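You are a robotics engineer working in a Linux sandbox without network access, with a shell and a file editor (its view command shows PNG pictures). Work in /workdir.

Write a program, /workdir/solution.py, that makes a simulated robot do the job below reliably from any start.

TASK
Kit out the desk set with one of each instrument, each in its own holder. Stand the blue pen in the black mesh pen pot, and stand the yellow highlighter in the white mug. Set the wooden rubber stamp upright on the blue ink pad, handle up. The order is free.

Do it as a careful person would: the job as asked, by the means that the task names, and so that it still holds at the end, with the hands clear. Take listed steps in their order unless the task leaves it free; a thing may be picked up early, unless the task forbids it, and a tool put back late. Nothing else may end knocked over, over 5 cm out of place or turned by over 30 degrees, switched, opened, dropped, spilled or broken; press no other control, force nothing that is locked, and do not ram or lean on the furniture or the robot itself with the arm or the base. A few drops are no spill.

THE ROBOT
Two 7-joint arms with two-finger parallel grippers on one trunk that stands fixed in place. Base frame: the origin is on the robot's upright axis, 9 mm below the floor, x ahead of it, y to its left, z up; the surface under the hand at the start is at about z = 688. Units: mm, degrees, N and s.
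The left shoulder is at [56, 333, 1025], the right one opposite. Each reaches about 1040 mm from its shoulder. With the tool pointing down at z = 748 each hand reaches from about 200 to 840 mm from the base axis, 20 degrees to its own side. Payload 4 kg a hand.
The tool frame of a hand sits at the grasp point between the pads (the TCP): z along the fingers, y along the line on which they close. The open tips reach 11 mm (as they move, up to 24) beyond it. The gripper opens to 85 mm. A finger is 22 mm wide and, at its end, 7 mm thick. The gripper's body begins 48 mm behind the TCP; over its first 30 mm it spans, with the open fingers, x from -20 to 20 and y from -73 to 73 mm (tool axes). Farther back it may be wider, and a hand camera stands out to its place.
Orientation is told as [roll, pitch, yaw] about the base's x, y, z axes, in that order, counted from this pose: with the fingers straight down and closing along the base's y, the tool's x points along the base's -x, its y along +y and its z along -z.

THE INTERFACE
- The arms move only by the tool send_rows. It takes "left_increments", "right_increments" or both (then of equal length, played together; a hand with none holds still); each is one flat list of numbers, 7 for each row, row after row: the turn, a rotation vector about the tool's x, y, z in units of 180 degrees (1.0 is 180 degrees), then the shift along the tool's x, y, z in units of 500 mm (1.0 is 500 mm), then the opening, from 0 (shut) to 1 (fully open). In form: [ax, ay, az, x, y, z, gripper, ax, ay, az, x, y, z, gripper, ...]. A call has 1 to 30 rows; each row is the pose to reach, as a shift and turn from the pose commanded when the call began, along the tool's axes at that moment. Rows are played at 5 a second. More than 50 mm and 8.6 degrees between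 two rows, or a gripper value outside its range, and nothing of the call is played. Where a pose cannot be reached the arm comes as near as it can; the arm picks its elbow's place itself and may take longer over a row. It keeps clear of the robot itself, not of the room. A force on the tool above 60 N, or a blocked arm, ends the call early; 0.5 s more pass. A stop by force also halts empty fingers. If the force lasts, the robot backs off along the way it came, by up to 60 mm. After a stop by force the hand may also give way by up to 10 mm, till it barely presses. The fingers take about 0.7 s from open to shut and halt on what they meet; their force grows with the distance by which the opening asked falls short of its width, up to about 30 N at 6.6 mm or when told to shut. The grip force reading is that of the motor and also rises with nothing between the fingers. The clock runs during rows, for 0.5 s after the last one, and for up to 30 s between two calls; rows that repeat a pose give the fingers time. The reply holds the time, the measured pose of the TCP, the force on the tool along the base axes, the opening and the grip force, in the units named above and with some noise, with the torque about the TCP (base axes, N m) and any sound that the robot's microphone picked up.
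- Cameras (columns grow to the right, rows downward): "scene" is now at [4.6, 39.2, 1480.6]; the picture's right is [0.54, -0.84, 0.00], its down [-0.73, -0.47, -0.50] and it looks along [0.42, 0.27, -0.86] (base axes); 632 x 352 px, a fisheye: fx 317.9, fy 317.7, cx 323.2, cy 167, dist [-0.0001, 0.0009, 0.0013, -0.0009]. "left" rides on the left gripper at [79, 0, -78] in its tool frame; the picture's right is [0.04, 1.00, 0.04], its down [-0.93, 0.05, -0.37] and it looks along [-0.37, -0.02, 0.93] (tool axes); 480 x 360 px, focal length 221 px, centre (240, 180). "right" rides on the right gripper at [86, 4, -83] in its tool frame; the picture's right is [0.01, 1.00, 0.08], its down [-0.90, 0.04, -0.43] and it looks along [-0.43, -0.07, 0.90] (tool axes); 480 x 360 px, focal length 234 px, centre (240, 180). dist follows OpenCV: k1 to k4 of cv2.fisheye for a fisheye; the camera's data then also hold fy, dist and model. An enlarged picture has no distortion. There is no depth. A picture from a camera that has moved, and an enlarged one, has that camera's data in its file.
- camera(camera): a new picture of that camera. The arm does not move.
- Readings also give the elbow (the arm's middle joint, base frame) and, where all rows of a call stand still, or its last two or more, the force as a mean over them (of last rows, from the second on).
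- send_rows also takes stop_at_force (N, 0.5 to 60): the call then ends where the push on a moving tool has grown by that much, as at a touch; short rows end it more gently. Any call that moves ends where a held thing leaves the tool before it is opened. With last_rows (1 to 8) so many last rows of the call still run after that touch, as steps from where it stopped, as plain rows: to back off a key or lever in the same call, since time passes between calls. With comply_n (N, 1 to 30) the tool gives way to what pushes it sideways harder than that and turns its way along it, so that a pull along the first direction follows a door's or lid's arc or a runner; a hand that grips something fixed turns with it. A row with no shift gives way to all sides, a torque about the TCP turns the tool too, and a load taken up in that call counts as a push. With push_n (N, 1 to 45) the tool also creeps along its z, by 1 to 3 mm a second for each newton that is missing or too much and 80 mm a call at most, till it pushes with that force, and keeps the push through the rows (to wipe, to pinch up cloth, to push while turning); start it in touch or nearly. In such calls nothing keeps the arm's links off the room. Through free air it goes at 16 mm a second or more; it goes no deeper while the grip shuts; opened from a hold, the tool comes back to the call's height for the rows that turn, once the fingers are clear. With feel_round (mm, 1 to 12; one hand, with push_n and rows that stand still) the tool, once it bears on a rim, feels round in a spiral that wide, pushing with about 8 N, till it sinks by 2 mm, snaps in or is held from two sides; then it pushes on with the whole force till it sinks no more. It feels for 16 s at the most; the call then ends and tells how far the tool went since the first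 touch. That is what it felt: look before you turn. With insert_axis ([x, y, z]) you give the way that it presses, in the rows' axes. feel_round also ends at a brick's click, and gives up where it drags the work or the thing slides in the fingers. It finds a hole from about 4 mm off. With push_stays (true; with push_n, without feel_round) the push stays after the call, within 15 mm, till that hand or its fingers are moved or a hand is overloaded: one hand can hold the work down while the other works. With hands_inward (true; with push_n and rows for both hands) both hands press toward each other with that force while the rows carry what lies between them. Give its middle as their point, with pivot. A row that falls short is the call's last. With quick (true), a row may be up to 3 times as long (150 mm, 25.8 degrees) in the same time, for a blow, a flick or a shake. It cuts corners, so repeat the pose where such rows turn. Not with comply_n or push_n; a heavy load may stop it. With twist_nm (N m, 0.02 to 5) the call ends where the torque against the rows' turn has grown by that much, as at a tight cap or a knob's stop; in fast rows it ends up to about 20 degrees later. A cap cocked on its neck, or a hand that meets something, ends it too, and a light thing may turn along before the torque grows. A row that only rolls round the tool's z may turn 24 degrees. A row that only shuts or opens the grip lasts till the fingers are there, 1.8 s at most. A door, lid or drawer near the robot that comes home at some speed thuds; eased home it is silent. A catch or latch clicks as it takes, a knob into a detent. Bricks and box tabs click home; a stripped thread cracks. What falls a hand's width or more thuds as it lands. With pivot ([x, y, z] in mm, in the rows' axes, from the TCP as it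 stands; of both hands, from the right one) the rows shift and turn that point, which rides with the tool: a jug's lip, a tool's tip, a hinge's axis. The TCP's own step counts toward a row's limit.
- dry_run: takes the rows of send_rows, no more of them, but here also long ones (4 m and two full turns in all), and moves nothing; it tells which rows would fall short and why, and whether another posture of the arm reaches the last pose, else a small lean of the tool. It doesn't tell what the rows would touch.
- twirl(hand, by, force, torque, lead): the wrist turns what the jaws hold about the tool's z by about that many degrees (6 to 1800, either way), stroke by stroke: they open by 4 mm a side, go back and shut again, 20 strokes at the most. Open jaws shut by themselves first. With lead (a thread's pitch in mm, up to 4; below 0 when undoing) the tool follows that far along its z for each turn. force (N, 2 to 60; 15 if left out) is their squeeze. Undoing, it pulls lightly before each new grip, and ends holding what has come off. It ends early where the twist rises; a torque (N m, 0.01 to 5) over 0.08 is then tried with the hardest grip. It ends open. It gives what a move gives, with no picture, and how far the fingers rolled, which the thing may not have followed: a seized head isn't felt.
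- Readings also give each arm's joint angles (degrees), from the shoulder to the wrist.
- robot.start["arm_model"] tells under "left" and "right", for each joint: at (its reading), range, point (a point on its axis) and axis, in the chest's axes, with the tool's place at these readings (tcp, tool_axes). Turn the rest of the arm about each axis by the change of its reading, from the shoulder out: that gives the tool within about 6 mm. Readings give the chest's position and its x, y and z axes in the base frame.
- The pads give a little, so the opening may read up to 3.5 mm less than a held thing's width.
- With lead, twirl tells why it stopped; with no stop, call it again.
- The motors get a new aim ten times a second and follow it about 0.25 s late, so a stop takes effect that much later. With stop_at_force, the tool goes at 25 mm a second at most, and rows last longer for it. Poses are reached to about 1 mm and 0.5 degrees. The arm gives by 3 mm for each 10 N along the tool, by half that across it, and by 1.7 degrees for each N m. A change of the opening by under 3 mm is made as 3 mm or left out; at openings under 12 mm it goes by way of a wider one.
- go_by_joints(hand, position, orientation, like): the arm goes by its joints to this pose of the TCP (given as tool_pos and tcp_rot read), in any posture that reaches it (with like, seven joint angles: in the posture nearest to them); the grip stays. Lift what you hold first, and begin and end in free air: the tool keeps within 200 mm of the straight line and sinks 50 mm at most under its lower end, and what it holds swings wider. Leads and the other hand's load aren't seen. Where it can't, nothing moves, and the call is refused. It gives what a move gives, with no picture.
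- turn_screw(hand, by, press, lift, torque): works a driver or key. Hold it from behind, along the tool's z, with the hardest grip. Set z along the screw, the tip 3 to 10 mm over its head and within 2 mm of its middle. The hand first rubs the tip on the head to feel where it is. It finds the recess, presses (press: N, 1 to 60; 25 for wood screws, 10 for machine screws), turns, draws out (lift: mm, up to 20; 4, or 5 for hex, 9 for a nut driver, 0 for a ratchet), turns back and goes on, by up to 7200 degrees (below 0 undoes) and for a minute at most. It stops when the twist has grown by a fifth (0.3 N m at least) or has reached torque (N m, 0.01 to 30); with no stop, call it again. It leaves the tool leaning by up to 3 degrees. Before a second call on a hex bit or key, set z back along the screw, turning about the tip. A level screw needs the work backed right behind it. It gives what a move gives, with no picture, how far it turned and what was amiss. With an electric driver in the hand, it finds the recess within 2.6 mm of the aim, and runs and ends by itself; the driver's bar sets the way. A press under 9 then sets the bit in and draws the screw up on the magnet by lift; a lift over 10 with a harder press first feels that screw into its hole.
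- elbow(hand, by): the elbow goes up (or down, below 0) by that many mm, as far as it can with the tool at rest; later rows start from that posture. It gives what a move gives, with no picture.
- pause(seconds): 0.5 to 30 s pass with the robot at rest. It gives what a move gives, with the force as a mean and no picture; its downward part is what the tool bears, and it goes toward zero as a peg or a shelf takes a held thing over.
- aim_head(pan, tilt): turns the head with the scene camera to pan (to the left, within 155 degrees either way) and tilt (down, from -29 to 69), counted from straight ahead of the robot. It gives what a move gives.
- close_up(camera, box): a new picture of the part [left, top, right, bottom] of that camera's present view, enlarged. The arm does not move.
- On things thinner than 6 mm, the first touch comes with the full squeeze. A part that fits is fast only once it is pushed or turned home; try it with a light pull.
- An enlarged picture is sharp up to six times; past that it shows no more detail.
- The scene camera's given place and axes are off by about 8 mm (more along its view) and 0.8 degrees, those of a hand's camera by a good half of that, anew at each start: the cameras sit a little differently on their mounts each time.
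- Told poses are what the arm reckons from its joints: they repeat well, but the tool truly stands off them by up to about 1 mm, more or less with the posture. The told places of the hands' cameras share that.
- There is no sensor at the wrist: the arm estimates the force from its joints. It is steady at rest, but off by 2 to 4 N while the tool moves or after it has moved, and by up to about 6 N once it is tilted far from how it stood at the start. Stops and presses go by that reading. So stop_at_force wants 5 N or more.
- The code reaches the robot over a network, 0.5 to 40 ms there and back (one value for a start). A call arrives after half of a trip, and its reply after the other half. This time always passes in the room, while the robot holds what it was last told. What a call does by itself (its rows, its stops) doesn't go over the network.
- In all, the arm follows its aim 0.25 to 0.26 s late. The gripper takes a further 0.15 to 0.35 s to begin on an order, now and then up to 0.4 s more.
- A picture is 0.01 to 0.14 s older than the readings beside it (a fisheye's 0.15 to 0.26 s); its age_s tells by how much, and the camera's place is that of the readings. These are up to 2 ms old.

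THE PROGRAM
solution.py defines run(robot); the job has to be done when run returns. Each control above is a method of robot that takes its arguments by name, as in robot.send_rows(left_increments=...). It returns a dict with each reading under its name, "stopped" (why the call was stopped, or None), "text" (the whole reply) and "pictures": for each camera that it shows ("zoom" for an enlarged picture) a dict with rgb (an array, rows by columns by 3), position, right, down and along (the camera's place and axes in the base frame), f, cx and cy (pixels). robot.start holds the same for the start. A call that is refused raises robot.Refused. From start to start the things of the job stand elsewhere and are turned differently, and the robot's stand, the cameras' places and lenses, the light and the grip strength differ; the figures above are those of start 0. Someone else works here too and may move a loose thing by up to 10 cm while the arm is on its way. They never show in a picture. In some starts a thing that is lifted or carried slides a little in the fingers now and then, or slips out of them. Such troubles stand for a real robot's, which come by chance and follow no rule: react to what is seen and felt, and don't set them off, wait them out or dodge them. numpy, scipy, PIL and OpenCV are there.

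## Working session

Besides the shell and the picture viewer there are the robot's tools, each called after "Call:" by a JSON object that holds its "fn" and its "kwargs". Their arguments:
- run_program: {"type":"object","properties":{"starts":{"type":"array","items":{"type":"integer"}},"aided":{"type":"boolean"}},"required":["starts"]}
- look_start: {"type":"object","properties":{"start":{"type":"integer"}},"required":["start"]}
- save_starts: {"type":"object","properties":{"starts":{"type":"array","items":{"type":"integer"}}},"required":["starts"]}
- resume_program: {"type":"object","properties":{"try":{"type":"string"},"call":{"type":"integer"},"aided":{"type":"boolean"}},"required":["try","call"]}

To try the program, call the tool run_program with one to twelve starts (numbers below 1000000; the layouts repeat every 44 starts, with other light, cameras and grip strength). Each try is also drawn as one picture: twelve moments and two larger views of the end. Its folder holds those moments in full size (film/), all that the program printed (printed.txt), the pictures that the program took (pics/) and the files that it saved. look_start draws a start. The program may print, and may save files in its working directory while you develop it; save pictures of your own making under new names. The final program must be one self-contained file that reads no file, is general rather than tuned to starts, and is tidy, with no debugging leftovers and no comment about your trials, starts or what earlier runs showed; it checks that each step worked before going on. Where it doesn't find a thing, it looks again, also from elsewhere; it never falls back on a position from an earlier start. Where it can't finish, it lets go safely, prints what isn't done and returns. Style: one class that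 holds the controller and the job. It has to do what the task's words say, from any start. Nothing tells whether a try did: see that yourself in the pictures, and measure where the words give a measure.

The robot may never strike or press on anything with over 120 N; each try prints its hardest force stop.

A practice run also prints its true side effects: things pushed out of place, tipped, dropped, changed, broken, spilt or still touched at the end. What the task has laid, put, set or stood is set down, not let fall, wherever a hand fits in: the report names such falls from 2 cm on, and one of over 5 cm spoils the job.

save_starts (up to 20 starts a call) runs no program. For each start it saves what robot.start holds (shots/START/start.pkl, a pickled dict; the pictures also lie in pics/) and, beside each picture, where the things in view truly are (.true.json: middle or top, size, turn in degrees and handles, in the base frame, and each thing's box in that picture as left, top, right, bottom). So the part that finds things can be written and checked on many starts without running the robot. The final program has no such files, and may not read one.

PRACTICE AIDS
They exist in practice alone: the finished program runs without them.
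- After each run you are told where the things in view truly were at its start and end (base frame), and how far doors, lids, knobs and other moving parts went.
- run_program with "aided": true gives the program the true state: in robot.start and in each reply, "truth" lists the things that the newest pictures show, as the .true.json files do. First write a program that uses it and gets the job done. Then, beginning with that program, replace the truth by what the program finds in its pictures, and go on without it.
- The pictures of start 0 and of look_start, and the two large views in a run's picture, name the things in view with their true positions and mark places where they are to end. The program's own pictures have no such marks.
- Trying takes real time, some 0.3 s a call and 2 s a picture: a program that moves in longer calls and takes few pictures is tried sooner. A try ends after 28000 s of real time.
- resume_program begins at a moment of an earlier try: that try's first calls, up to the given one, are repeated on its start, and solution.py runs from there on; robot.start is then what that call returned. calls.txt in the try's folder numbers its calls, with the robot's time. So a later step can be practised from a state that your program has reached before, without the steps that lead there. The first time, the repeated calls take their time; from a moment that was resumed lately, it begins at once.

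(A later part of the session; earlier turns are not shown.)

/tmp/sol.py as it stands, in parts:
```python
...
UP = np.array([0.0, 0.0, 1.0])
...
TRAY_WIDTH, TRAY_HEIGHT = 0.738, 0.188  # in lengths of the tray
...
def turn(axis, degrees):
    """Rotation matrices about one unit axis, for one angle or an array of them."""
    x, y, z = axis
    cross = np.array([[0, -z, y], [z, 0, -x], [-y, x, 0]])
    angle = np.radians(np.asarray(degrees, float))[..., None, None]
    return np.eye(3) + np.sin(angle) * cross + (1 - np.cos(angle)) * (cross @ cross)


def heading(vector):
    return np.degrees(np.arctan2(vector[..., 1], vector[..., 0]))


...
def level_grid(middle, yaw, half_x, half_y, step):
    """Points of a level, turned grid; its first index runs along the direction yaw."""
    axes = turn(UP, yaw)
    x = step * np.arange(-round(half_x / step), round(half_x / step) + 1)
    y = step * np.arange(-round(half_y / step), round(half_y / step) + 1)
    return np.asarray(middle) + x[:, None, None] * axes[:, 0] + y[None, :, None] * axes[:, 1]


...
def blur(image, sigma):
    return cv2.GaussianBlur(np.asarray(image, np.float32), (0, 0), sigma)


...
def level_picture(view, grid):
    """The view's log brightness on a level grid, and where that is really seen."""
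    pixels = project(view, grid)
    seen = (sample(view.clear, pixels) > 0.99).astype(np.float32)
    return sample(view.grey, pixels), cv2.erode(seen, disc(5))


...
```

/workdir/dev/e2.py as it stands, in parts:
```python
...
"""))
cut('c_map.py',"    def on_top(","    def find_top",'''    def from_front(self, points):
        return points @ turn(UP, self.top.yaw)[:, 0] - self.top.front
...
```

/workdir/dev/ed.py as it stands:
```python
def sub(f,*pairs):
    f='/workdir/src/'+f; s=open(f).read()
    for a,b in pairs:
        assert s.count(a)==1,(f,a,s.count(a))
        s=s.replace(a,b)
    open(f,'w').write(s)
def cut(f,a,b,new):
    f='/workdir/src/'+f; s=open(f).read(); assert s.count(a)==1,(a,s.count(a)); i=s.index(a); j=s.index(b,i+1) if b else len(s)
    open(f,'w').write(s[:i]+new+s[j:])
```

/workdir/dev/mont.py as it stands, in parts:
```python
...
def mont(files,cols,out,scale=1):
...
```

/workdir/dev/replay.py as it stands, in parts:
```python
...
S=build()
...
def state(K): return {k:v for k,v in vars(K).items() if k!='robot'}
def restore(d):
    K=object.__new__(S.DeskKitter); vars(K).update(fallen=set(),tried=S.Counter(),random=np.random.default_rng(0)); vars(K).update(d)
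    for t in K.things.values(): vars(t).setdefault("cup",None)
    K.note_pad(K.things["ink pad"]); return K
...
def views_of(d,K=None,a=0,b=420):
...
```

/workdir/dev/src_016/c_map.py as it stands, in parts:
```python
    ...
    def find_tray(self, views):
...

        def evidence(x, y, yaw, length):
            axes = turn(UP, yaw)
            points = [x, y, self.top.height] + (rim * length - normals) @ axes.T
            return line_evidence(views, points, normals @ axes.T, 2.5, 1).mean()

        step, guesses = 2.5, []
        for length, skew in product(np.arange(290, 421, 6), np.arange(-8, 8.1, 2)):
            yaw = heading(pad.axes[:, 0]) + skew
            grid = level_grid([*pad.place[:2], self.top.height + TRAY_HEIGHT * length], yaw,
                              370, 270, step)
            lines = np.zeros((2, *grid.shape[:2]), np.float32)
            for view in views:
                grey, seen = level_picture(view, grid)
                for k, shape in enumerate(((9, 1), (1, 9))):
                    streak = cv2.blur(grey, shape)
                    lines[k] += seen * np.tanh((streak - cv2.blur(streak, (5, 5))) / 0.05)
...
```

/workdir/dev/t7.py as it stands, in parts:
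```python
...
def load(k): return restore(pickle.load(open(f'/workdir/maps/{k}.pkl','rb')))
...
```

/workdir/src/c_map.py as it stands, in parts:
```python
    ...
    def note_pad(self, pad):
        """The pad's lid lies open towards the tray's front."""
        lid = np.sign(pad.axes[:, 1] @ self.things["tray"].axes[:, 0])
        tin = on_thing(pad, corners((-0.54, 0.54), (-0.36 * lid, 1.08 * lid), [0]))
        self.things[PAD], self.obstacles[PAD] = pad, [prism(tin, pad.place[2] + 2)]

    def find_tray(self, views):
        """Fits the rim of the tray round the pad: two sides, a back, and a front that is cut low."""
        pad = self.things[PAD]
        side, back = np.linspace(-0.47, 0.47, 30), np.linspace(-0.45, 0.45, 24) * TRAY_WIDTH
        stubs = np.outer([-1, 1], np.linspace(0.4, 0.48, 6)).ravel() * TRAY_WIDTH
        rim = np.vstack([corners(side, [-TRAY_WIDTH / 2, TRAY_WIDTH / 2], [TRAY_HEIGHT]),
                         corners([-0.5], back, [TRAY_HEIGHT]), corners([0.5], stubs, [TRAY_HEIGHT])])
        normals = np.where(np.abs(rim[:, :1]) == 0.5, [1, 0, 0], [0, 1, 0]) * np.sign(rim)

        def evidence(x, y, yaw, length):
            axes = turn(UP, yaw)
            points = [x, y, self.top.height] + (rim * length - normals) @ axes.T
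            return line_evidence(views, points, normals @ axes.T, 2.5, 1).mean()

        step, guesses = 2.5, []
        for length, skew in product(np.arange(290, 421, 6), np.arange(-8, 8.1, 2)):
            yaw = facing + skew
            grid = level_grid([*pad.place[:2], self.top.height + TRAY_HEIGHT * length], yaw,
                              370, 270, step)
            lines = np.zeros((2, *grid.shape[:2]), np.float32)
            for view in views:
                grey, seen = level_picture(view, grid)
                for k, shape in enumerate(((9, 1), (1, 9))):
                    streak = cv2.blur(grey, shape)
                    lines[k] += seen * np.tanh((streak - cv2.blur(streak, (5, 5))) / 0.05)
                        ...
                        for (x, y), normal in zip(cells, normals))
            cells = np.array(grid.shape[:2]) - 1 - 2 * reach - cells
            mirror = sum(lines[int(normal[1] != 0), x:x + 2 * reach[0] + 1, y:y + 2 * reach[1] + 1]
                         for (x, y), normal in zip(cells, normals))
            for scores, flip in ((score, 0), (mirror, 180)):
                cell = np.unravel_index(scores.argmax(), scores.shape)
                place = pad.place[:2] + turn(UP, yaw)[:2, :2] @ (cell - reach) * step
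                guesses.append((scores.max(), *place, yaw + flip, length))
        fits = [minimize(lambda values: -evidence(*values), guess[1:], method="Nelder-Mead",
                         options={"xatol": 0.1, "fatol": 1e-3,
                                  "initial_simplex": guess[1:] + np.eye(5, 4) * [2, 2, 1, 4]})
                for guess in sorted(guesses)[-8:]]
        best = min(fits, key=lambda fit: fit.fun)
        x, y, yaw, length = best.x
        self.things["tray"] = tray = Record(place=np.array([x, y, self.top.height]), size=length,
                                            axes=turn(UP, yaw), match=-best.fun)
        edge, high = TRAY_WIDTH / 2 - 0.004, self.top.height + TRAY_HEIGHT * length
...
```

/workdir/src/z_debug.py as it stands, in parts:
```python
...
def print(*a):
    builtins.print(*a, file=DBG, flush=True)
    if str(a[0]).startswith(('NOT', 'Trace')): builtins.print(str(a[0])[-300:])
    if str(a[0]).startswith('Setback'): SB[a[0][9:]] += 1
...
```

```bash
cd /workdir && cat src/f_job.py src/z_debug.py; cat dev/mk.sh dev/ed.py
```

```text
    # ------------------------------------------------------------ planning

    def grips(self, thing):
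        """Ways to hold a thing: its pose in the tool's frame, with the point between the pads."""
        width = grip_width(thing)

        def grip(point, tool, cost, pinch=None):
            low = point[2] < self.top.height + 45
            if pinch is None:  # just above the pads' lowest corner, which goes down to what the thing lies on
                corner = np.array([-11 * np.clip(4 * tool[2, 0], -1, 1), 0, finger_reach(width)])
                pinch = corner + (width / 2 - 1) * tool[2]
            held = seen_from_tool(thing, point - tool @ pinch, tool)
            return changed(held, pinch=pinch, cost=cost, low=low, cup=None)

        if thing.name in ROD:
            ends = [grip(along_rod(thing, hold), thing.axes @ slanted(180 * end, slant),
                         1.5 * end + abs(slant - 41) / 8)
                    for end, hold in enumerate(ROD[thing.name].holds) for slant in (48, 41, 34, 27, 20)]
            return ends + [grip(along_rod(thing, hold), thing.axes @ slanted(yaw, slant), 30)
                           for hold, yaw, slant in product((-0.35, -0.1, 0.1, 0.3), (0, 180), (0, 25))]
        knob = on_thing(thing, [0, 0, KNOB_HEIGHT])
        if thing.axes[2, 2] > 0.8:
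            return [grip(knob, slanted(yaw, slant), abs(slant) / 12, np.array([0, 0, 3.0]))
                    for yaw, slant in product(range(0, 360, 15), (-20, 0, 18, 35, 50))]
        return [grip(knob, slanted(heading(-thing.axes[:, 2]) + yaw, slant), 0)
                for yaw, slant in product((0, 180), (52, 44, 36, 20, 0))]

    def free_spots(self, near):
        """The roomiest places on the cabinet top that both arms reach, not far from a point."""
        top = self.top
        middle = turn(UP, top.yaw) @ [(top.front + top.back) / 2, 0, top.height]
        spots = level_grid(middle, top.yaw, (top.back - top.front) / 2 - 110, 480, 40).reshape(-1, 3)
        room = np.minimum(self.clearance(spots[:, None] + 5 * UP, 0, ["cabinet"]), 130)
        distance = cdist(spots[:, :2], [[480, 0], near[:2]]).sum(axis=1)
        return spots[np.argsort(0.08 * distance - room * ~self.in_tray(spots))[:3]]

    def berths(self, held, aside):
        """Poses in which a held thing may be set down, in its holder or aside on the top.

        Returns their places, axes and costs, and from how far above they are approached.
        """
        yaws = turn(UP, np.arange(0, 360, 30 if aside else 15))
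        if aside:
            attitudes = [np.eye(3)] if held.name in ROD else [np.eye(3), self.things[STAMP].axes]
            poses = []
            for k, attitude in enumerate(attitudes):
                lowest = underside(changed(held, place=np.zeros(3), axes=attitude))
                poses += [(spot - lowest * UP, yaw @ attitude, 50 * k)
                          for spot in self.free_spots(self.things[held.name].place) for yaw in yaws]
            rise = HOVER
        elif held.name == STAMP:
            pad = self.things[PAD]
            poses = [(pad.place + 2 * UP, turn(UP, flip + skew) @ pad.axes, abs(skew) / 5)
                     for flip, skew in product((0, 180), (0, -12, 12))]
            rise = HOVER
        else:
            cup = self.things[HOLDER[held.name]]
            floor = cup.place + (CUP_FLOOR[cup.name] + 1) * UP
            ends = turn(UP, 0 if (held.place - held.pinch) @ held.axes[:, 0] > 0 else 180)
            depth = cup.rim - floor[2]
            leeway = cup.radius - CUP_WALL[cup.name] - grip_width(held) / 2
            poses = []
            for yaw, (lean, off_rim) in product(yaws, ((11, 3), (11, 11), (17, 3), (19, 11))):
                hanging = yaw @ turn([0, 1, 0], 90 - lean)
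                foot = floor + (depth * np.tan(np.radians(lean)) - leeway + off_rim) * yaw[:, 0]
                poses.append((foot - hanging[:, 0] * held.size / 2, hanging @ ends,
                              lean + off_rim - 14))
            rise = depth + 36
        return (*map(np.array, zip(*poses)), rise)

    def rate_berths(self, hand, grips, near, aside):
        """For each grip, coming from its joints in near: the best berth's cost, number and joints."""
        berths = [self.berths(grip, aside) for grip in grips]
        poses = [tool_poses(grip, *berth[:2]) for grip, berth in zip(grips, berths)]
        places, axes = map(np.concatenate, zip(*poses))
        _, _, extra, rise = berths[0]
        costs, postures = self.rate(hand, places, axes, np.repeat(near, len(extra), axis=0),
                                    grip_width(grips[0]) + 14, rise, [grips[0].name])
        costs = costs.reshape(len(grips), -1) + extra
        best = costs.argmin(axis=1)
        return costs.min(axis=1), best, postures[best + len(extra) * np.arange(len(grips))]

    def grip_poses(self, thing):
        grips = self.grips(thing)
        poses = [tool_poses(grip, thing.place, thing.axes) for grip in grips]
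        return (grips, *map(np.array, zip(*poses)))

    def plan(self, thing):
        """The best hand and grip to get a thing into its holder, or else to a place with more room.

        Returns None if no grip is possible.
        """
        (grips, places, axes), plans = self.grip_poses(thing), []
        extra = np.array([grip.cost for grip in grips])
        rise = thing.cup.rim - thing.cup.place[2] + 25 if thing.cup else HOVER
        for aside, slack, hand in product((False, True), (22, 11), SIDE):
            penalty = 30 * aside + (22 - slack) / 2
            if any(plan.cost < penalty + 20 for plan in plans) and penalty:
                continue
            opening = grip_width(thing) + slack
            costs, postures = self.rate(hand, places, axes, np.zeros(7), opening, rise,
                                        self.under(thing) + [thing.name])
            costs += [3 * self.tried[thing.name, hand, k] for k in range(len(grips))]
            index = np.flatnonzero(np.isfinite(costs) & (aside | (extra < 30)))
            if len(index):
                total = costs[index] + (0 if aside else extra[index]) + penalty
                total += self.rate_berths(hand, [grips[k] for k in index], postures[index], aside)[0]
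                best = index[total.argmin()]
                plans.append(Record(cost=total.min(), hand=hand, number=best, grip=grips[best],
                                    opening=opening, joints=postures[best], rise=rise, aside=aside))
        return cheapest(plans) if any(np.isfinite(plan.cost) for plan in plans) else None

    def under(self, thing):
        """The obstacles on which a thing rests: the ink pad, or none."""
        return [PAD] if prism_distance(self.obstacles[PAD][0], middle_of(thing) * [1, 1, 0]) < 0 else []

    def openness(self, thing):
        """A score for how freely a thing lies: room for the best grip, and room round about."""
        _, places, axes = self.grip_poses(thing)
        room = self.hand_clearance("left", places, axes, grip_width(thing) + 11, [thing.name])
        balls, skip = thing_balls(thing), ["cabinet", thing.name]
        around = np.minimum(self.clearance(balls[:, None, :3], balls[:, 3:], skip), 100)
        edge = min(self.from_front(balls[:, :3]).min() - 80, 0)
        return min(room.max(), 15) + around.mean() / 5 + min(around.min(), 0) + edge / 2

    def plan_nudge(self, thing):
        """A push with the shut fingers that gives the hands more room at a thing."""
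        lying_stamp = thing.name == STAMP and thing.axes[2, 2] < 0.8
        spine, pushes = thing.axes[:, 2 if lying_stamp else 0], []
        contacts = [(0, -0.45), (180, 0.45), *product((90, -90), (0, -0.2, 0.2, -0.42, 0.42))]
        for (yaw, share), stroke in product(contacts, (30, 65)):
            way = turn(UP, heading(spine) + yaw)[:, 0]
            point = middle_of(thing) + share * thing.size * spine
            score = self.openness(pushed(thing, point, stroke * way)) - 10 * abs(share)
            if score > self.openness(thing) - 5:
                pushes.append(Record(score=score, way=way, point=point, stroke=stroke))
        for push in sorted(pushes, key=lambda push: -push.score):
            ways = list(product((0, 14, 26, 38, -20), (0, -25, 25), range(0, 360, 30)))
            axes = np.array([turn(np.cross(UP, push.way), lean) @ turn(push.way, tilt)
                             @ slanted(heading(push.way) + yaw, 0) for lean, tilt, yaw in ways])
            tips = corners((-8, 8), (-3.5, 3.5), [finger_reach(0) - 3]) @ axes.transpose(0, 2, 1)
            toes = np.column_stack([tips[..., :2].mean(axis=1), tips[..., 2].min(axis=1) - 3.5])
            extra = np.abs(ways)[:, :2] @ [1 / 3, 1 / 8]
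            options = []
            for hand, run_up in product(SIDE, (19, 25, 33, 45, 60)):
                starts = [*push.point[:2], underside(thing)] - run_up * push.way - toes
                shift = (run_up - 14 + push.stroke) * push.way
                costs, postures = self.rate(hand, starts, axes, np.zeros(7), 0, HOVER, self.under(thing))
                index = np.flatnonzero(np.isfinite(costs))
                for share in (0.35, 0.7, 1) if len(index) else ():
                    costs[index] += self.rate(hand, starts[index] + share * shift, axes[index], postures[index],
                                              0, HOVER, self.under(thing) + [thing.name])[0] / 3
                best = (costs + extra).argmin()
                options.append(Record(cost=(costs + extra)[best], hand=hand, joints=postures[best],
                                      start=starts[best], axes=axes[best], shift=shift))
            if any(np.isfinite(option.cost) for option in options):
                return cheapest(options)
        raise RuntimeError(f"no hand can get at the {thing.name}")

    # ------------------------------------------------------------ handling

    def follow(self, hand, thing, tolerance):
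        """The thing as the hand's camera now sees it; it must still be about where it was."""
        views = self.zoom(hand, middle_of(thing), 0.75 * thing.size)
        views = [over_rim(view, thing.cup) if thing.cup else view for view in views]
        seen = fit_outline(thing, views, (8, 8, 0), (0, 0, 10))
        swing = np.abs(seen.axes - thing.axes).max() * thing.size / 2
        if seen.match < GOOD_MATCH or max(np.linalg.norm(seen.place - thing.place), swing) > tolerance:
            raise RuntimeError(f"the {thing.name} is no longer where it was")
        self.note(seen)
        return seen

    def nudge(self, thing):
        """Pushes a thing along the top, away from what keeps the hands from it."""
        push = self.plan_nudge(thing)
        hand = push.hand
        self.set_fingers(hand, 0)
        self.travel(hand, push.joints)
        self.glide(hand, push.start + 40 * UP, push.axes, step=5, stop_at_force=2 * TOUCH_FORCE)
        if self.descend(hand, push.start, 12) > 7:
            raise RuntimeError(f"something is in the fingers' way at the {thing.name}")
        self.rise(hand, 2)
        self.glide(hand, self.pose(hand)[0] + push.shift, step=4, stop_at_force=2 * TOUCH_FORCE)
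        self.rise(hand, HOVER)
        self.withdraw(hand)

    def pick_up(self, thing, plan):
        hand, grip = plan.hand, plan.grip
        self.tried[thing.name, hand, plan.number] += 1
        self.set_fingers(hand, plan.opening)
        self.travel(hand, plan.joints)
        for height, tolerance in ((45, 20), (20 if grip.low else 42, 10)):
            thing = self.follow(hand, thing, tolerance)
            place, axes = tool_poses(grip, thing.place, thing.axes)
            self.glide(hand, place + height * UP, axes, step=5, stop_at_force=2 * TOUCH_FORCE)
        self.follow(hand, thing, 6)
        if self.descend(hand, place, 12 if grip.low else 0) > 7:
            raise RuntimeError(f"something is in the fingers' way at the {thing.name}")
        if grip.low:
            self.rise(hand, 1.5)
        thing = self.follow(hand, thing, 7)
        held = seen_from_tool(thing, *self.pose(hand))
        self.set_fingers(hand, 0)
        if abs(self.gap(hand) + 1 - grip_width(thing)) > 4 + 0.1 * grip_width(thing):
            raise RuntimeError(f"the fingers did not close on the {thing.name}")
        self.held[hand] = changed(grip, place=grip.place + (held.place - grip.place) * [1, 0, 1])
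        del self.obstacles[thing.name]
        self.rise(hand, plan.rise)

    def inspect_hold(self, hand):
        """Measures how the thing sits between the fingers, in case that it has slid or swung."""
        held, (tcp, tool) = self.held[hand], self.pose(hand)
        thing, pinch = carried(held, tcp, tool), tcp + tool @ held.pinch
        views = self.unobstructed(thing, self.look(middle_of(thing), 0.85 * thing.size))
        self.check_grip(hand)
        swings = turn(tool[:, 1], sorted(range(-100, 101, 5), key=abs))
        guesses = [changed(thing, place=pinch + swing @ (thing.place - pinch), axes=swing @ thing.axes)
                   for swing in swings]
        fits = [fit_outline(guess, views, (6, 1, 6), (2, 10, 2), frame=tool, pivot=pinch, reach=15)
                for guess in (thing, likeliest(guesses, views, 25)[0])]
        seen = fits[int(fits[1].match > fits[0].match + 0.03)]
        if seen.match > 0.7 * GOOD_MATCH:
            self.held[hand] = seen_from_tool(seen, tcp, tool)

    def line_up(self, hand, aside):
        """Brings the held thing over a berth and looks again; returns where the TCP is to end.

        Returns None if the thing has shifted, or the holder has been moved, too far to go on.
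        """
        name = self.held[hand].name
        (cost,), (number,), (joints,) = self.rate_berths(hand, [self.held[hand]], [self.joints(hand)], aside)
        if np.isinf(cost):
            raise RuntimeError(f"there is no way to set the {name} down as it is held")

        def goal():
            places, axes, _, rise = self.berths(self.held[hand], aside)
            return (*tool_poses(self.held[hand], places[number], axes[number]), rise)

        planned, planned_axes, rise = goal()
        self.travel(hand, joints)
        for height in (rise - 18, rise - 24):
            self.inspect_hold(hand)
            if not aside:
                holder = self.things[HOLDER[name]]
                mouth = holder.place + (0 if name == STAMP else 2.2 * holder.radius) * UP
                if not self.follow_holder(holder.name, self.look(mouth, 150)):
                    raise RuntimeError(f"the {holder.name} is not to be seen")
            place, axes, _ = goal()
            if np.linalg.norm(place - planned) > 20 or np.abs(axes - planned_axes).max() > 0.12:
                return None
            self.glide(hand, place + height * UP, axes, step=5, stop_at_force=2 * TOUCH_FORCE)
        return place

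    def set_down(self, hand, aside):
        """Sets the held thing down by touch, in its holder or aside on the top, and lets go."""
        name = self.held[hand].name
        for _ in range(5):
            self.inspect_hold(hand)
            place = self.line_up(hand, aside)
            above = self.pose(hand)[0] + 25 * UP
            if place is not None and self.descend(hand, place, 10) < 15:
                self.let_go(hand)
                return
            self.glide(hand, above)
        raise RuntimeError(f"the {name} does not go down into its place")

    def let_go(self, hand):
        held, self.held[hand] = self.held[hand], None
        self.things[held.name] = carried(held, *self.pose(hand))
        self.fallen.discard(held.name)
        self.set_fingers(hand, grip_width(held) + 14)
        self.rise(hand, HOVER)
        self.obstacles[held.name] = thing_prisms(self.things[held.name])

    def recover(self):
        """After a setback: sets down what is still held, and takes the open hands out of the way."""
        self.readings = self.robot.pause(seconds=1.5)
        for hand in SIDE:
            if self.held[hand]:
                self.attempt(self.set_down, hand, True)
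            if self.held[hand]:
                self.attempt(self.lower_and_let_go, hand)
            if self.pose(hand)[0][2] < self.top.height + 200:
                if self.opening[hand] < self.gap(hand):
                    self.set_fingers(hand, min(self.gap(hand) + 14, FULLY_OPEN))
                self.rise(hand, HOVER)
            self.attempt(self.withdraw, hand)

    def lower_and_let_go(self, hand):
        """The last resort: takes the thing over a free spot as it is held, and lowers it by touch."""
        spot = self.free_spots(self.pose(hand)[0])[0]
        for place in (self.pose(hand)[0], spot):
            self.glide(hand, np.array([*place[:2], spot[2] + 260]), stop_at_force=2 * TOUCH_FORCE)
        self.descend(hand, np.array([*self.pose(hand)[0][:2], spot[2] + 25]), 0)
        self.let_go(hand)

    # ------------------------------------------------------------ the job

    def attempt(self, step, *arguments):
        """Runs a step; returns whether it went through."""
        try:
            step(*arguments)
        except (RuntimeError, self.robot.Refused) as setback:
            print(f"Setback: {setback}")
            return False
        return True

    def put_away(self, name, glance):
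        """One go at getting an instrument into its holder."""
        if name in self.astray:
            self.search(name, glance)
        if name in self.done:
            return
        thing = self.things[name]
        try:
            plan = self.plan(thing)
            if plan is None:
                self.nudge(thing)
                return
            self.pick_up(thing, plan)
            self.set_down(plan.hand, plan.aside)
        finally:
            self.astray.add(name)
        if not plan.aside:
            self.seen_in_place(name, self.look(middle_of(self.things[name]), 110))
        self.withdraw(plan.hand)

    def review(self):
        """Looks whether all that has been put away is still in place."""
        for name in [name for name in HOLDER if name in self.done]:
            self.done.remove(name)
            if not self.seen_in_place(name, self.look(middle_of(self.things[name]), 110)):
                self.astray.add(name)
                self.search(name)

    def run(self):
        if any(self.attempt(self.survey) for _ in range(2)):
            for _ in range(5):
                for name, glance in product(HOLDER, (True, True, False)):
                    if name not in self.done and not self.attempt(self.put_away, name, glance):
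                        self.attempt(self.recover)
                if not self.attempt(self.review):
                    self.attempt(self.recover)
                if len(self.done) == len(HOLDER):
                    break
        for name, holder in HOLDER.items():
            print(f"{'Done' if name in self.done else 'NOT DONE'}: {name} to the {holder}")


def run(robot):
    DeskKitter(robot).run()


# ======================= DEV ONLY
import time, pickle, traceback
np.set_printoptions(precision=1, suppress=True, linewidth=200)
TN = {STAMP: 'rubber stamp', PAD: 'ink pad_top', 'tray': 'out tray'}
import builtins
SB = Counter()
DBG = open('dbg.txt', 'w')
def print(*a):
    builtins.print(*a, file=DBG, flush=True)
    if str(a[0]).startswith(('NOT', 'Trace')): builtins.print(str(a[0])[-300:])
    if str(a[0]).startswith('Setback'): SB[a[0][9:]] += 1
class Tap:
    def __init__(s, robot):
        s.r = robot; s.start = robot.start; s.Refused = robot.Refused; s.log = []; s.T = {}; s.t = 0; s.upd(robot.start)
    def upd(s, r):
        s.t = r.get('time', s.t)
        for t in r.get('truth') or []:
            n = t['name'] + ('_top' if 'top' in t else ''); o = s.T.get(n); s.T[n] = t
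            if o and 'centre' in t and n not in ('pen', 'highlighter', 'rubber stamp') and np.linalg.norm(np.subtract(t['centre'], o['centre'])) > 1.5:
                print('   !!! moved', n, np.subtract(t['centre'], o['centre']), round(t.get('yaw', 0) - o.get('yaw', 0)))
    def __getattr__(s, n):
        def f(**kw):
            try: r = getattr(s.r, n)(**kw)
            except s.Refused as e:
                s.log.append((n, kw, str(e))); raise
            s.upd(r); c = dict(r); c.pop('text', None)
            c['pictures'] = {k: dict(p, rgb=cv2.imencode('.png', p['rgb'], [cv2.IMWRITE_PNG_COMPRESSION, 1])[1]) for k, p in (r.get('pictures') or {}).items()}
            s.log.append((n, kw, c))
            if r.get('stopped') and 'changed' not in r['stopped']: print(f'   #{len(s.log)} {n} STOP', r['stopped'][:150])
            if n == 'go_by_joints' and not r.get('stopped'):
                d = np.array(r[kw['hand'] + '_joint angles']) - kw['like']
                if np.abs(d).max() > 12: print('   posture off', d, np.array(kw['like']))
            return r
        return f
def versus(K, th):
    u = K.robot.T.get(TN.get(th.name, th.name))
    o = f"{th.name} {middle_of(th)} yaw {heading(th.axes[:, 0]):.0f} zz {th.axes[2, 2]:.2f} sz {th.size:.0f} m {getattr(th, 'match', 0):.2f}"
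    if u: o += f" ERR {middle_of(th) - np.array(u.get('centre', u.get('top')))} dyaw {wrap(heading(th.axes[:, 0]) - u['yaw']):.0f} tilt {u.get('tilt')}"
    return o
def cupv(K, c):
    u = K.robot.T.get(c.name); o = f"{c.name} {c.place} r {c.radius:.1f} m {c.match:.2f}"
    if u: o += f" ERR {np.r_[(c.place - u['centre'] + turn(UP, u['yaw'])[:, 0] * (u['size'][0] - u['size'][1]) / 2)[:2], c.rim - u['foot_top_z'][1]]}"
    return o
def tap(name, show):
    g = getattr(DeskKitter, name)
    def f(K, *a, **k):
        t = time.process_time(); r = g(K, *a, **k)
        print(f"#{len(K.robot.log)} t{K.robot.t:.0f} {name}({time.process_time() - t:.1f}s)", show(K, r, *a)); return r
    setattr(DeskKitter, name, f)
def pitch(h):
    d = -h.axes[:, 2] if h.name == STAMP else h.axes[:, 0] * np.sign((h.place - h.pinch) @ h.axes[:, 0])
    return np.degrees(np.arctan2(d[0], d[2]))
tap('survey', lambda K, r: f"{vars(K.top)} tray {K.things['tray'].place} {K.things['tray'].size:.0f} m {K.things['tray'].match:.2f} clutter {[int(b.top - K.top.height) for b in K.obstacles['clutter']]} " + versus(K, K.things[PAD]))
tap('find_cup', lambda K, r, *a: cupv(K, r) + f' n{len(a[1])}')
tap('find_loose', lambda K, r, n, v: versus(K, r) if r else n + ' NONE')
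tap('find_in_cup', lambda K, r, *a: (versus(K, r) if r else 'NONE') + str([v.camera for v in a[-1]]))
tap('find_on_pad', lambda K, r, *a: (versus(K, r) if r else 'NONE') + str([v.camera for v in a[-1]]))
tap('follow', lambda K, r, *a: versus(K, r))
tap('follow_holder', lambda K, r, n, v: f"{r} " + (versus(K, K.things[PAD]) if n == PAD else ''))
tap('plan_nudge', lambda K, r, t: f"{r.hand} {r.cost:.0f} start {r.start} shift {r.shift} z {r.axes[:, 2]} x {r.axes[:, 0]}")
tap('plan', lambda K, r, t: t.name + ' NONE' if r is None else f"{t.name} {r.hand} cost {r.cost:.1f} gripcost {r.grip.cost:.1f} pitch {pitch(r.grip):.0f} open {r.opening:.0f} aside {r.aside} q {r.joints.round()}")
tap('descend', lambda K, r, h, *a: f"{r:.1f} F {K.readings[h + '_contact_force']} {bool(K.readings['stopped'])}")
tap('pick_up', lambda K, r, t, p: f"gap {K.gap(p.hand)} of {grip_width(t):.1f} held {K.held[p.hand].place}")
tap('inspect_hold', lambda K, r, h: f"gap {K.gap(h)} held {K.held[h].place} pitch {pitch(K.held[h]):.1f} " + versus(K, carried(K.held[h], *K.pose(h))))
tap('let_go', lambda K, r, h: '')
def run(robot):
    R = Tap(robot)
    try: DeskKitter(R).run()
    except Exception: print(traceback.format_exc())
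    pickle.dump((robot.start, R.log), open('log.pkl', 'wb'))
    if SB: builtins.print(dict(SB))
    print('calls', len(R.log), 'time', R.t)
#!/bin/bash
cd /workdir
if [ "$1" = final ]; then cat src/[a-y]_*.py > solution.py; else cat src/[a-z]_*.py > solution.py; fi
python3 -c "import solution" && wc -l solution.py; rm -rf __pycache__
def sub(f,*pairs):
    f='/workdir/src/'+f; s=open(f).read()
    for a,b in pairs:
        assert s.count(a)==1,(f,a,s.count(a))
        s=s.replace(a,b)
    open(f,'w').write(s)
def cut(f,a,b,new):
    f='/workdir/src/'+f; s=open(f).read(); assert s.count(a)==1,(a,s.count(a)); i=s.index(a); j=s.index(b,i+1) if b else len(s)
    open(f,'w').write(s[:i]+new+s[j:])
```

View /workdir/start0/pics/000_scene.png

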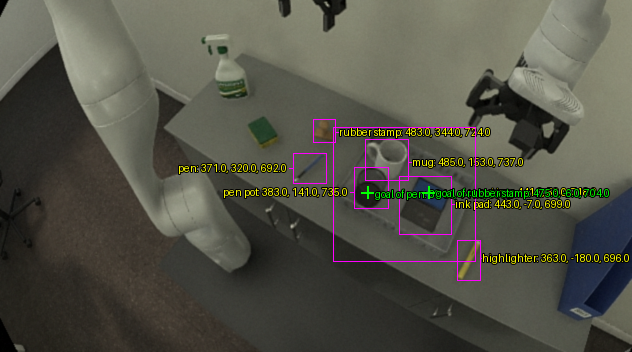

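```bash
cd /workdir && cat dev/replay.py dev/t8.py; ls runs | tail -30; ls runs/016_start13 runs/016_start13/film; df -h . | tail -1
```

```text
import sys,glob,types,pickle,time,os,cv2,numpy as np
sys.path.insert(0,'/workdir/dev'); from mont import mont
np.set_printoptions(precision=1,suppress=True,linewidth=200)
def build():
    src=''.join(open(f).read() for f in sorted(glob.glob('/workdir/src/[a-y]_*.py')))
    m=types.ModuleType('sol'); open('/tmp/sol.py','w').write(src); exec(compile(src,'/tmp/sol.py','exec'),m.__dict__); return m
S=build()
class Ref(Exception): pass
def dec(r):
    r=dict(r); r['pictures']={k:dict(p,rgb=cv2.imdecode(p['rgb'],1)) for k,p in r['pictures'].items()}; return r
class Replay:
    Refused=Ref
    def __init__(s,d): s.start,s.L=pickle.load(open(f'/workdir/runs/{d}/log.pkl','rb')); s.i=0
    def __getattr__(s,n):
        def f(**kw):
            m,k,r=s.L[s.i]; s.i+=1; assert m==n,(s.i,m,n)
            if isinstance(r,str): raise Ref(r)
            return dec(r)
        return f
def state(K): return {k:v for k,v in vars(K).items() if k!='robot'}
def restore(d):
    K=object.__new__(S.DeskKitter); vars(K).update(fallen=set(),tried=S.Counter(),random=np.random.default_rng(0)); vars(K).update(d)
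    for t in K.things.values(): vars(t).setdefault("cup",None)
    K.note_pad(K.things["ink pad"]); return K
def draw(K,title=''):
    im=np.full((330,640,3),255,np.uint8); px=lambda P:np.round(np.c_[960-np.array(P)[:,1],1000-np.array(P)[:,0]]/3).astype(np.int32)
    for n,bs in K.obstacles.items():
        for b in bs: cv2.polylines(im,[px(b.outline)],True,(0,0,255) if n=='clutter' else (0,0,0))
    cv2.putText(im,title+str([int(b.top-K.top.height) for b in K.obstacles['clutter']]),(5,15),0,.5,(255,0,0)); return im
def views_of(d,K=None,a=0,b=420):
    st,L=pickle.load(open(f'/workdir/runs/{d}/log.pkl','rb'))
    K=K or restore(pickle.load(open('/workdir/maps/'+d.split('start')[1]+'.pkl','rb'))); K.readings=st; V=[]; T={}
    for i,(n,kw,r) in enumerate(L,1):
        if isinstance(r,str): continue
        for t in r.get('truth') or []: T[t['name']+('_top' if 'top' in t else '')]=t
        if i>b: break
        if n in("camera","close_up"):
            if i<a: continue
            p=list(dec(r)['pictures'].values())[0]
            if 'dist' in p: continue
            v=K.view_from(kw['camera'],p); v.rgb=p['rgb']; v.i=i; v.plain=n=='camera'; v.T=dict(T); v.readings=K.readings; V.append(v)
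        else: K.readings=r
    return K,V
if __name__=='__main__':
    os.makedirs('/workdir/maps',exist_ok=True); out=[]
    for d in sys.argv[1:]:
        K=S.DeskKitter(Replay(d)); K.survey(); K.readings.pop('pictures'); pickle.dump(state(K),open('/workdir/maps/'+d.split('start')[1]+'.pkl','wb')); out.append(draw(K,d))
    mont(out,3,'/workdir/dev/m1.png')
from replay import *
for d in sys.argv[1:]:
    K,V=views_of(d,b=123); T=V[-1].T
    scans=[[v for v in V if v.plain and v.camera==c][2:11] for c in S.SIDE]; last=scans[1][-1].i
    K.find_clutter(scans); W=[v for v in V if v.i>last+3][1:]; W=W[1::2][:4]
    ok=K.find_holders(W)
    print(d,len(W),[int(b.top-K.top.height) for b in K.obstacles['clutter']],ok,(K.things['pen pot'].place-T['pen pot']['centre'])[:2],round(K.things['pen pot'].match,2),end=' ')
    tiles=[v for v in V if not v.plain and v.i>scans[0][0].i]
    for n in S.HOLDER:
        K.things.pop(n,None); t=K.find_loose(n,tiles)
        if t: K.note(t); u=T['rubber stamp' if n=='stamp' else n]; print(n[:3],S.middle_of(t)-u['centre'],f"{t.match:.2f} {t.size-max(u['size']):.0f}",end=' ')
    print(); K.readings={k:v for k,v in K.readings.items() if k!='pictures'}; K.readings=pickle.load(open('/workdir/maps/'+d.split('start')[1]+'.pkl','rb'))['readings']; pickle.dump(state(K),open('/workdir/maps/'+d.split('start')[1]+'.pkl','wb')); del K,V,W,scans,tiles
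009_start3
009_start4
009_start5
009_start9
010_start0
010_start1
011_start0
012_start0
013_start0
014_start0
015_start1
015_start2
015_start3
015_start4
015_start5
015_start6
015_start7
015_start8
016_start10
016_start11
016_start12
016_start13
016_start14
016_start15
016_start16
016_start17
016_start18
016_start19
016_start7
016_start9
runs/016_start13:
calls.txt
dbg.txt
film
film.png
log.pkl
pics
printed.txt
solution.py

runs/016_start13/film:
00_0s.png
01_715s.png
02_878s.png
03_944s.png
04_1125s.png
05_1205s.png
06_1274s.png
07_1412s.png
08_1500s.png
09_1622s.png
10_1637s.png
11_1668s.png
/dev/vda        252G  6.0G   76G   8% /
```

```bash
cd /workdir/dev && python3 - <<'E'
from ed import *
sub('c_map.py',("yaw = facing + skew","yaw = heading(pad.axes[:, 0]) + skew"),
('''        """The pad's lid lies open towards the tray's front."""
        lid = np.sign(pad.axes[:, 1] @ self.things["tray"].axes[:, 0])
''','''        """Maps the pad with its lid, which lies open towards the middle of the tray."""
        lid = np.sign(pad.axes[:, 1] @ (self.things["tray"].place - pad.place))
'''))
E
python3 - <<'E'
import sys; sys.path.insert(0,'/workdir/dev')
from replay import *
for k in range(20):
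    K=restore(pickle.load(open(f'/workdir/maps/{k}.pkl','rb')))
    p,t=K.things['ink pad'],K.things['tray']
    print(k,(t.place-p.place)@p.axes, S.heading(p.axes[:,0]).round(), S.heading(t.axes[:,0]).round(), round(t.size), round(t.match,2), (K.things['mug'].place-t.place)@t.axes)
K,V=views_of('016_start13',a=100,b=125)
print([(v.i,v.camera) for v in V])
mont([v.rgb[...,::-1] for v in V][-8:],3,'/workdir/dev/m1.png')
E
```

```text
0 [ 64.5  32.3 -15. ] 91.0 91.0 319 0.56 [ 76.  -46.5   3.7]
1 [ 70.2  32.9 -15. ] 81.0 81.0 344 0.4 [ 79.3 -49.4   3.7]
2 [ 76.4  38.2 -15. ] 94.0 94.0 372 0.36 [ 86.3 -53.5   3.7]
3 [ 74.   38.9 -15. ] 68.0 68.0 362 0.36 [ 84.3 -52.3   3.7]
4 [ 78.2  35.4 -15. ] 83.0 83.0 382 0.45 [ 88.6 -55.2   3.7]
5 [ 72.   33.3 -15. ] 99.0 99.0 355 0.54 [ 82.2 -51.2   3.7]
6 [ 64.7  32.6 -15. ] 90.0 -90.0 319 0.45 [-75.1  45.7   3.7]
7 [ 67.  33. -15.] 91.0 92.0 331 0.53 [ 75.9 -47.5   3.7]
8 [ 66.3  34.  -15. ] 92.0 92.0 328 0.6 [ 75.8 -46.4   3.7]
9 [ 77.2  36.5 -15. ] 88.0 88.0 377 0.42 [ 87.6 -54.4   3.7]
10 [ 73.7  36.9 -15. ] 87.0 86.0 362 0.49 [ 84.2 -52.2   3.7]
11 [ 79.2  38.1 -15. ] 96.0 96.0 388 0.38 [ 90.3 -56.6   3.7]
12 [ 59.5  32.5 -15. ] 96.0 96.0 293 0.44 [ 67.  -41.3   3.7]
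13 [ 45.6  39.7 -15. ] 89.0 -91.0 336 0.32 [-100.5   48.4    3.7]
14 [ 68.3  35.  -15. ] 93.0 92.0 334 0.5 [ 77.5 -48.1   3.7]
15 [ 71.6  38.4 -15. ] 88.0 88.0 351 0.43 [ 81.1 -50.2   3.7]
16 [ 72.1  34.7 -15. ] 83.0 83.0 354 0.4 [ 82.8 -49.9   3.7]
17 [ 76.2  37.7 -15. ] 91.0 91.0 372 0.31 [ 85.9 -53.4   3.7]
18 [ 73.5  36.  -15. ] 92.0 92.0 359 0.37 [ 83.1 -51.8   3.7]
19 [ 71.3  36.2 -15. ] 105.0 105.0 350 0.37 [ 81.  -50.5   3.7]
[(101, 'right'), (104, 'right'), (105, 'right'), (107, 'right'), (108, 'right'), (114, 'left'), (115, 'left'), (119, 'left'), (120, 'left')]
```

View /workdir/dev/m1.png

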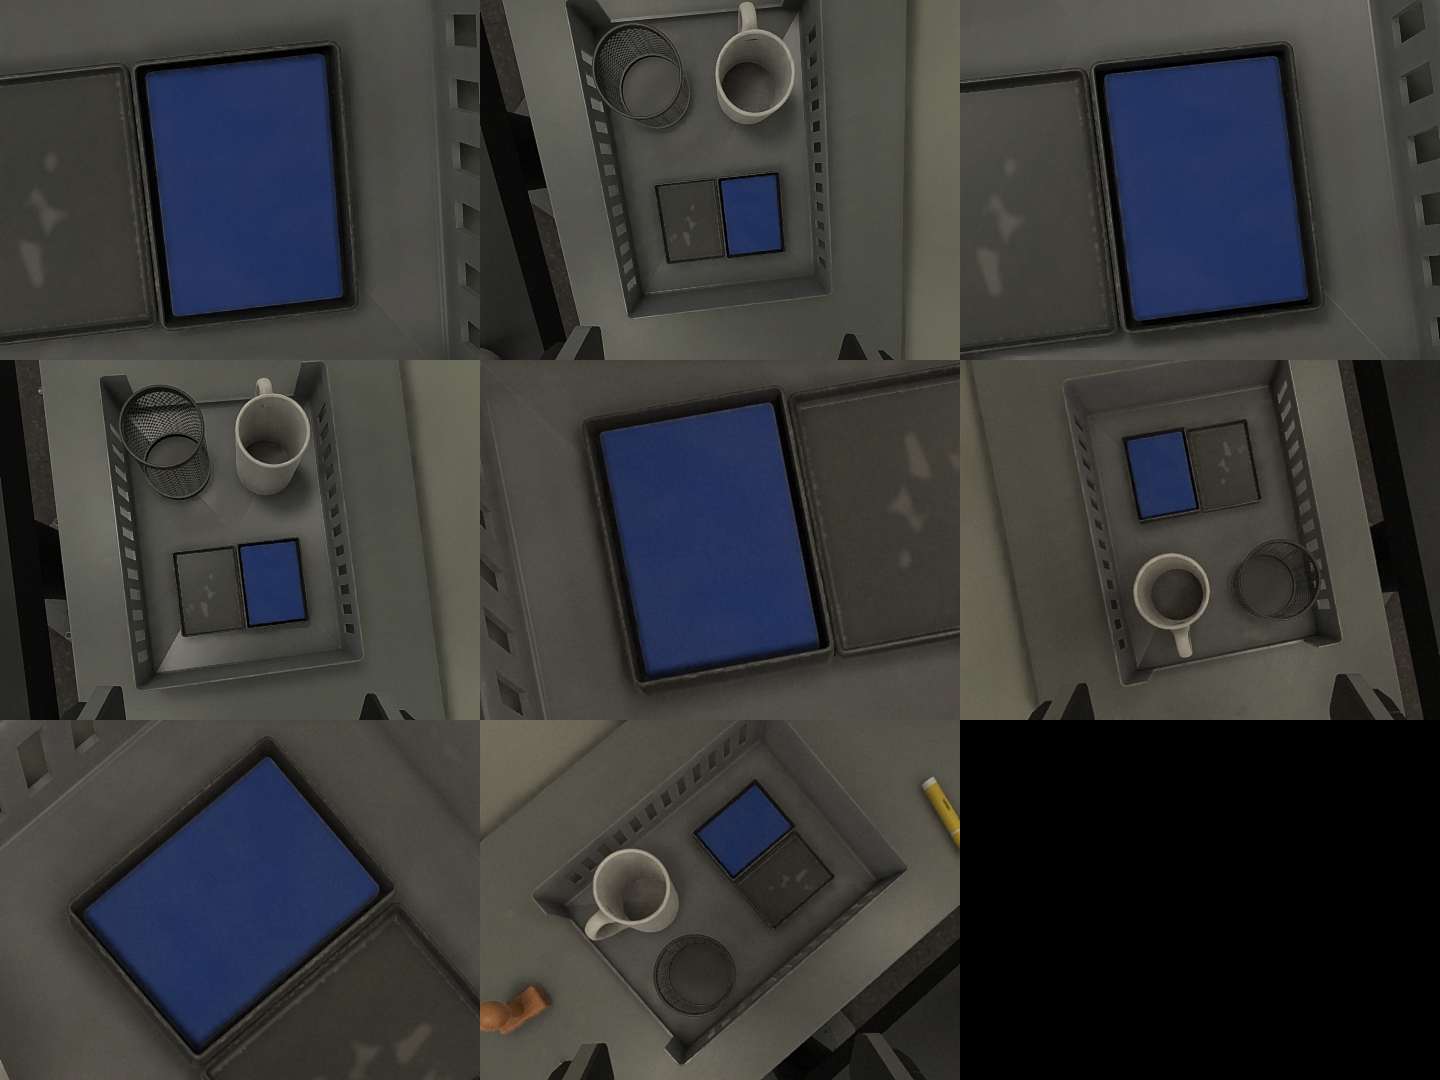

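```bash
cd /workdir/dev && python3 - <<'E'
from ed import *
cut('c_map.py','''        step, guesses = 2.5, []
''','''        fits = [minimize(lambda values: -evidence''','''        step, reach, guesses = 2.5, np.array([26, 44]), []
        for length, flip, skew in product(range(280, 421, 6), (0, 180), range(-8, 9, 2)):
            yaw = heading(pad.axes[:, 0]) + flip + skew
            middle = pad.place + 0.18 * length * turn(UP, yaw)[:, 0]
            middle[2] = self.top.height + TRAY_HEIGHT * length
            grid = level_grid(middle, yaw, 285, 275, step)
            lines = np.zeros((2, *grid.shape[:2]), np.float32)
            for view in views:
                grey, seen = level_picture(view, grid)
                for k, shape in enumerate(((9, 1), (1, 9))):
                    streak = cv2.blur(grey, shape)
                    lines[k] += seen * np.tanh((streak - cv2.blur(streak, (5, 5))) / 0.05)
            corner, (rows, columns) = np.array(grid.shape[:2]) // 2 - reach, 2 * reach + 1
            cells = corner + np.round(rim[:, :2] * length / step).astype(int)
            score = sum(lines[int(normal[1] != 0), x:x + rows, y:y + columns]
                        for (x, y), normal in zip(cells, normals))
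            place = grid[tuple(corner + np.unravel_index(score.argmax(), score.shape))]
            guesses.append((score.max(), *place[:2], yaw, length))
''')
sub('c_map.py',('"""Fits the rim of the tray round the pad: two sides, a back, and a front that is cut low."""','"""Fits the tray\'s rim: two sides, the closed end by the pad, and an end that is cut low."""'))
E
cat > t11.py <<'E'
from replay import *
for d in sys.argv[1:]:
    K,V=views_of(d,a=90,b=123); T=V[-1].T
    W=[v for v in V if not v.plain and v.f<500][-4:]
    t0=time.process_time(); K.find_tray(W); K.note_pad(K.things['ink pad']); p,t=K.things['ink pad'],K.things['tray']
    print(d,[v.i for v in W],(t.place-p.place)@p.axes, S.heading(t.axes[:,0]).round(), round(t.size), round(t.match,2), t.place-T['out tray']['centre'],T['out tray']['size'], round(time.process_time()-t0,1))
    f='/workdir/maps/'+d.split('start')[1]+'.pkl'
    K.readings=pickle.load(open(f,'rb'))['readings']; pickle.dump(state(K),open(f,'wb')); del K,V,W
E
python3 t11.py 015_start6 016_start13 016_start12 016_start11 016_start17 016_start19 015_start3
```

```text
015_start6 [98, 101, 108, 114] [ 64.7  32.6 -15. ] 90.0 319 0.57 [  0.4   0.1 -30.5] [236.0, 319.0, 60.0] 4.1
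016_start13 [105, 108, 115, 120] [ 68.4  39.6 -15. ] 89.0 336 0.49 [ -0.3   0.1 -29.9] [251.0, 339.0, 64.0] 4.2
016_start12 [102, 106, 114, 119] [ 59.5  32.5 -15. ] 96.0 293 0.44 [ -1.6   0.2 -24.8] [218.0, 295.0, 56.0] 4.1
016_start11 [105, 108, 115, 120] [ 60.4  51.  -15. ] 96.0 357 0.24 [-12.1 -21.  -31.5] [291.0, 394.0, 74.0] 4.1
016_start17 [105, 108, 115, 120] [ 76.2  37.7 -15. ] 91.0 372 0.31 [  0.7   1.3 -35.2] [276.0, 373.0, 70.0] 4.1
016_start19 [99, 103, 111, 117] [ 71.4  36.2 -15. ] 105.0 350 0.37 [ -0.7   0.7 -31.4] [261.0, 353.0, 67.0] 4.2
015_start3 [104, 107, 120, 122] [ 74.6  38.9 -15. ] 67.0 362 0.3 [ -0.1   0.4 -35.6] [268.0, 363.0, 68.0] 4.3
```

```bash
cd /workdir/dev && head -12 ../runs/016_start11/dbg.txt | cut -c1-260; python3 - <<'E'
from replay import *
K,V=views_of('016_start11',a=0,b=123)
print(K.mount_error)
W=[v for v in V if not v.plain and (v.f>600 or v.i>100)]
print([(v.i,v.camera,round(v.f)) for v in W])
mont([cv2.resize(v.rgb[...,::-1],(360,270)) for v in [V[0],V[1]]+W[-14:]],4,'/workdir/dev/m1.png')
E
```

```text
   posture off [-13.1   0.7 -13.7  -0.5   0.6   0.4  -0.4] [ 19.2   0.9 -18.4  81.8  13.7  86.1  33.2]
#124 t108 find_cup(0.8s) mug [601.8 -37.3 799.2] r 39.4 m 0.64 ERR [-1.2 -1.4  4.7] n4
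#124 t108 find_cup(0.8s) pen pot [332.6 -43.4 799.2] r 31.0 m 0.07 ERR [-144.4   -5.4  -22. ] n4
#124 t108 find_loose(0.7s) stamp [485.1 416.6 837. ] yaw 18 zz 1.00 sz 83 m 0.90 ERR [-1.9 -1.4  5. ] dyaw 179 tilt 0
#124 t108 find_loose(0.2s) highlighter [ 424.6 -422.2  790.4] yaw -94 zz 1.00 sz 126 m 0.92 ERR [-0.4  1.8 -7.6] dyaw -1 tilt 0
#124 t108 find_loose(0.2s) pen [504.9 154.6 800.6] yaw 149 zz 1.00 sz 146 m 0.90 ERR [-1.1 -1.4  5.6] dyaw -1 tilt 0
#124 t108 survey(16.4s) {'height': np.float64(795.5437025787842), 'yaw': np.float64(5.0), 'front': np.float64(312.0), 'back': np.float64(800.0)} tray [ 554.8 -133.   795.5] 388 m 0.38 clutter [350, 31, 249] ink pad [ 601.  -207.7  810.5] yaw 96 zz 1.00 sz 100 
#124 t108 plan(2.2s) stamp right cost 17.6 gripcost 2.9 pitch -35 open 55 aside False q [ 64.  63.   0.  31.  14.  53. -24.]
#131 t128 follow(0.1s) stamp [488.  419.1 837. ] yaw 19 zz 1.00 sz 83 m 0.91 ERR [1.  1.1 5. ] dyaw 180 tilt 0
#133 t130 follow(0.0s) stamp [488.1 419.1 837. ] yaw 19 zz 1.00 sz 83 m 0.90 ERR [1.1 1.1 5. ] dyaw -180 tilt 0
#135 t131 follow(0.0s) stamp [488.3 419.2 837. ] yaw 19 zz 1.00 sz 83 m 0.90 ERR [1.3 1.2 5. ] dyaw -180 tilt 0
#137 t136 descend(0.0s) 0.3 F [0.5, -1.3, 0.4] False
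{'left': array([-2.5,  3.1, -5.3, -0. , -0.4,  0.3]), 'right': array([ 5.1, -0.6,  8.9,  0. , -0.3,  0.6]), 'scene': array([-3.4, -6. , -5.3,  0.6, -0.1,  0.4])}
[(19, 'left', 1031), (20, 'right', 1058), (23, 'scene', 2358), (62, 'left', 1325), (101, 'right', 1360), (104, 'right', 1059), (105, 'right', 337), (107, 'right', 1091), (108, 'right', 337), (114, 'left', 1030), (115, 'left', 327), (119, 'left', 1038), (120, 'left', 327)]
```

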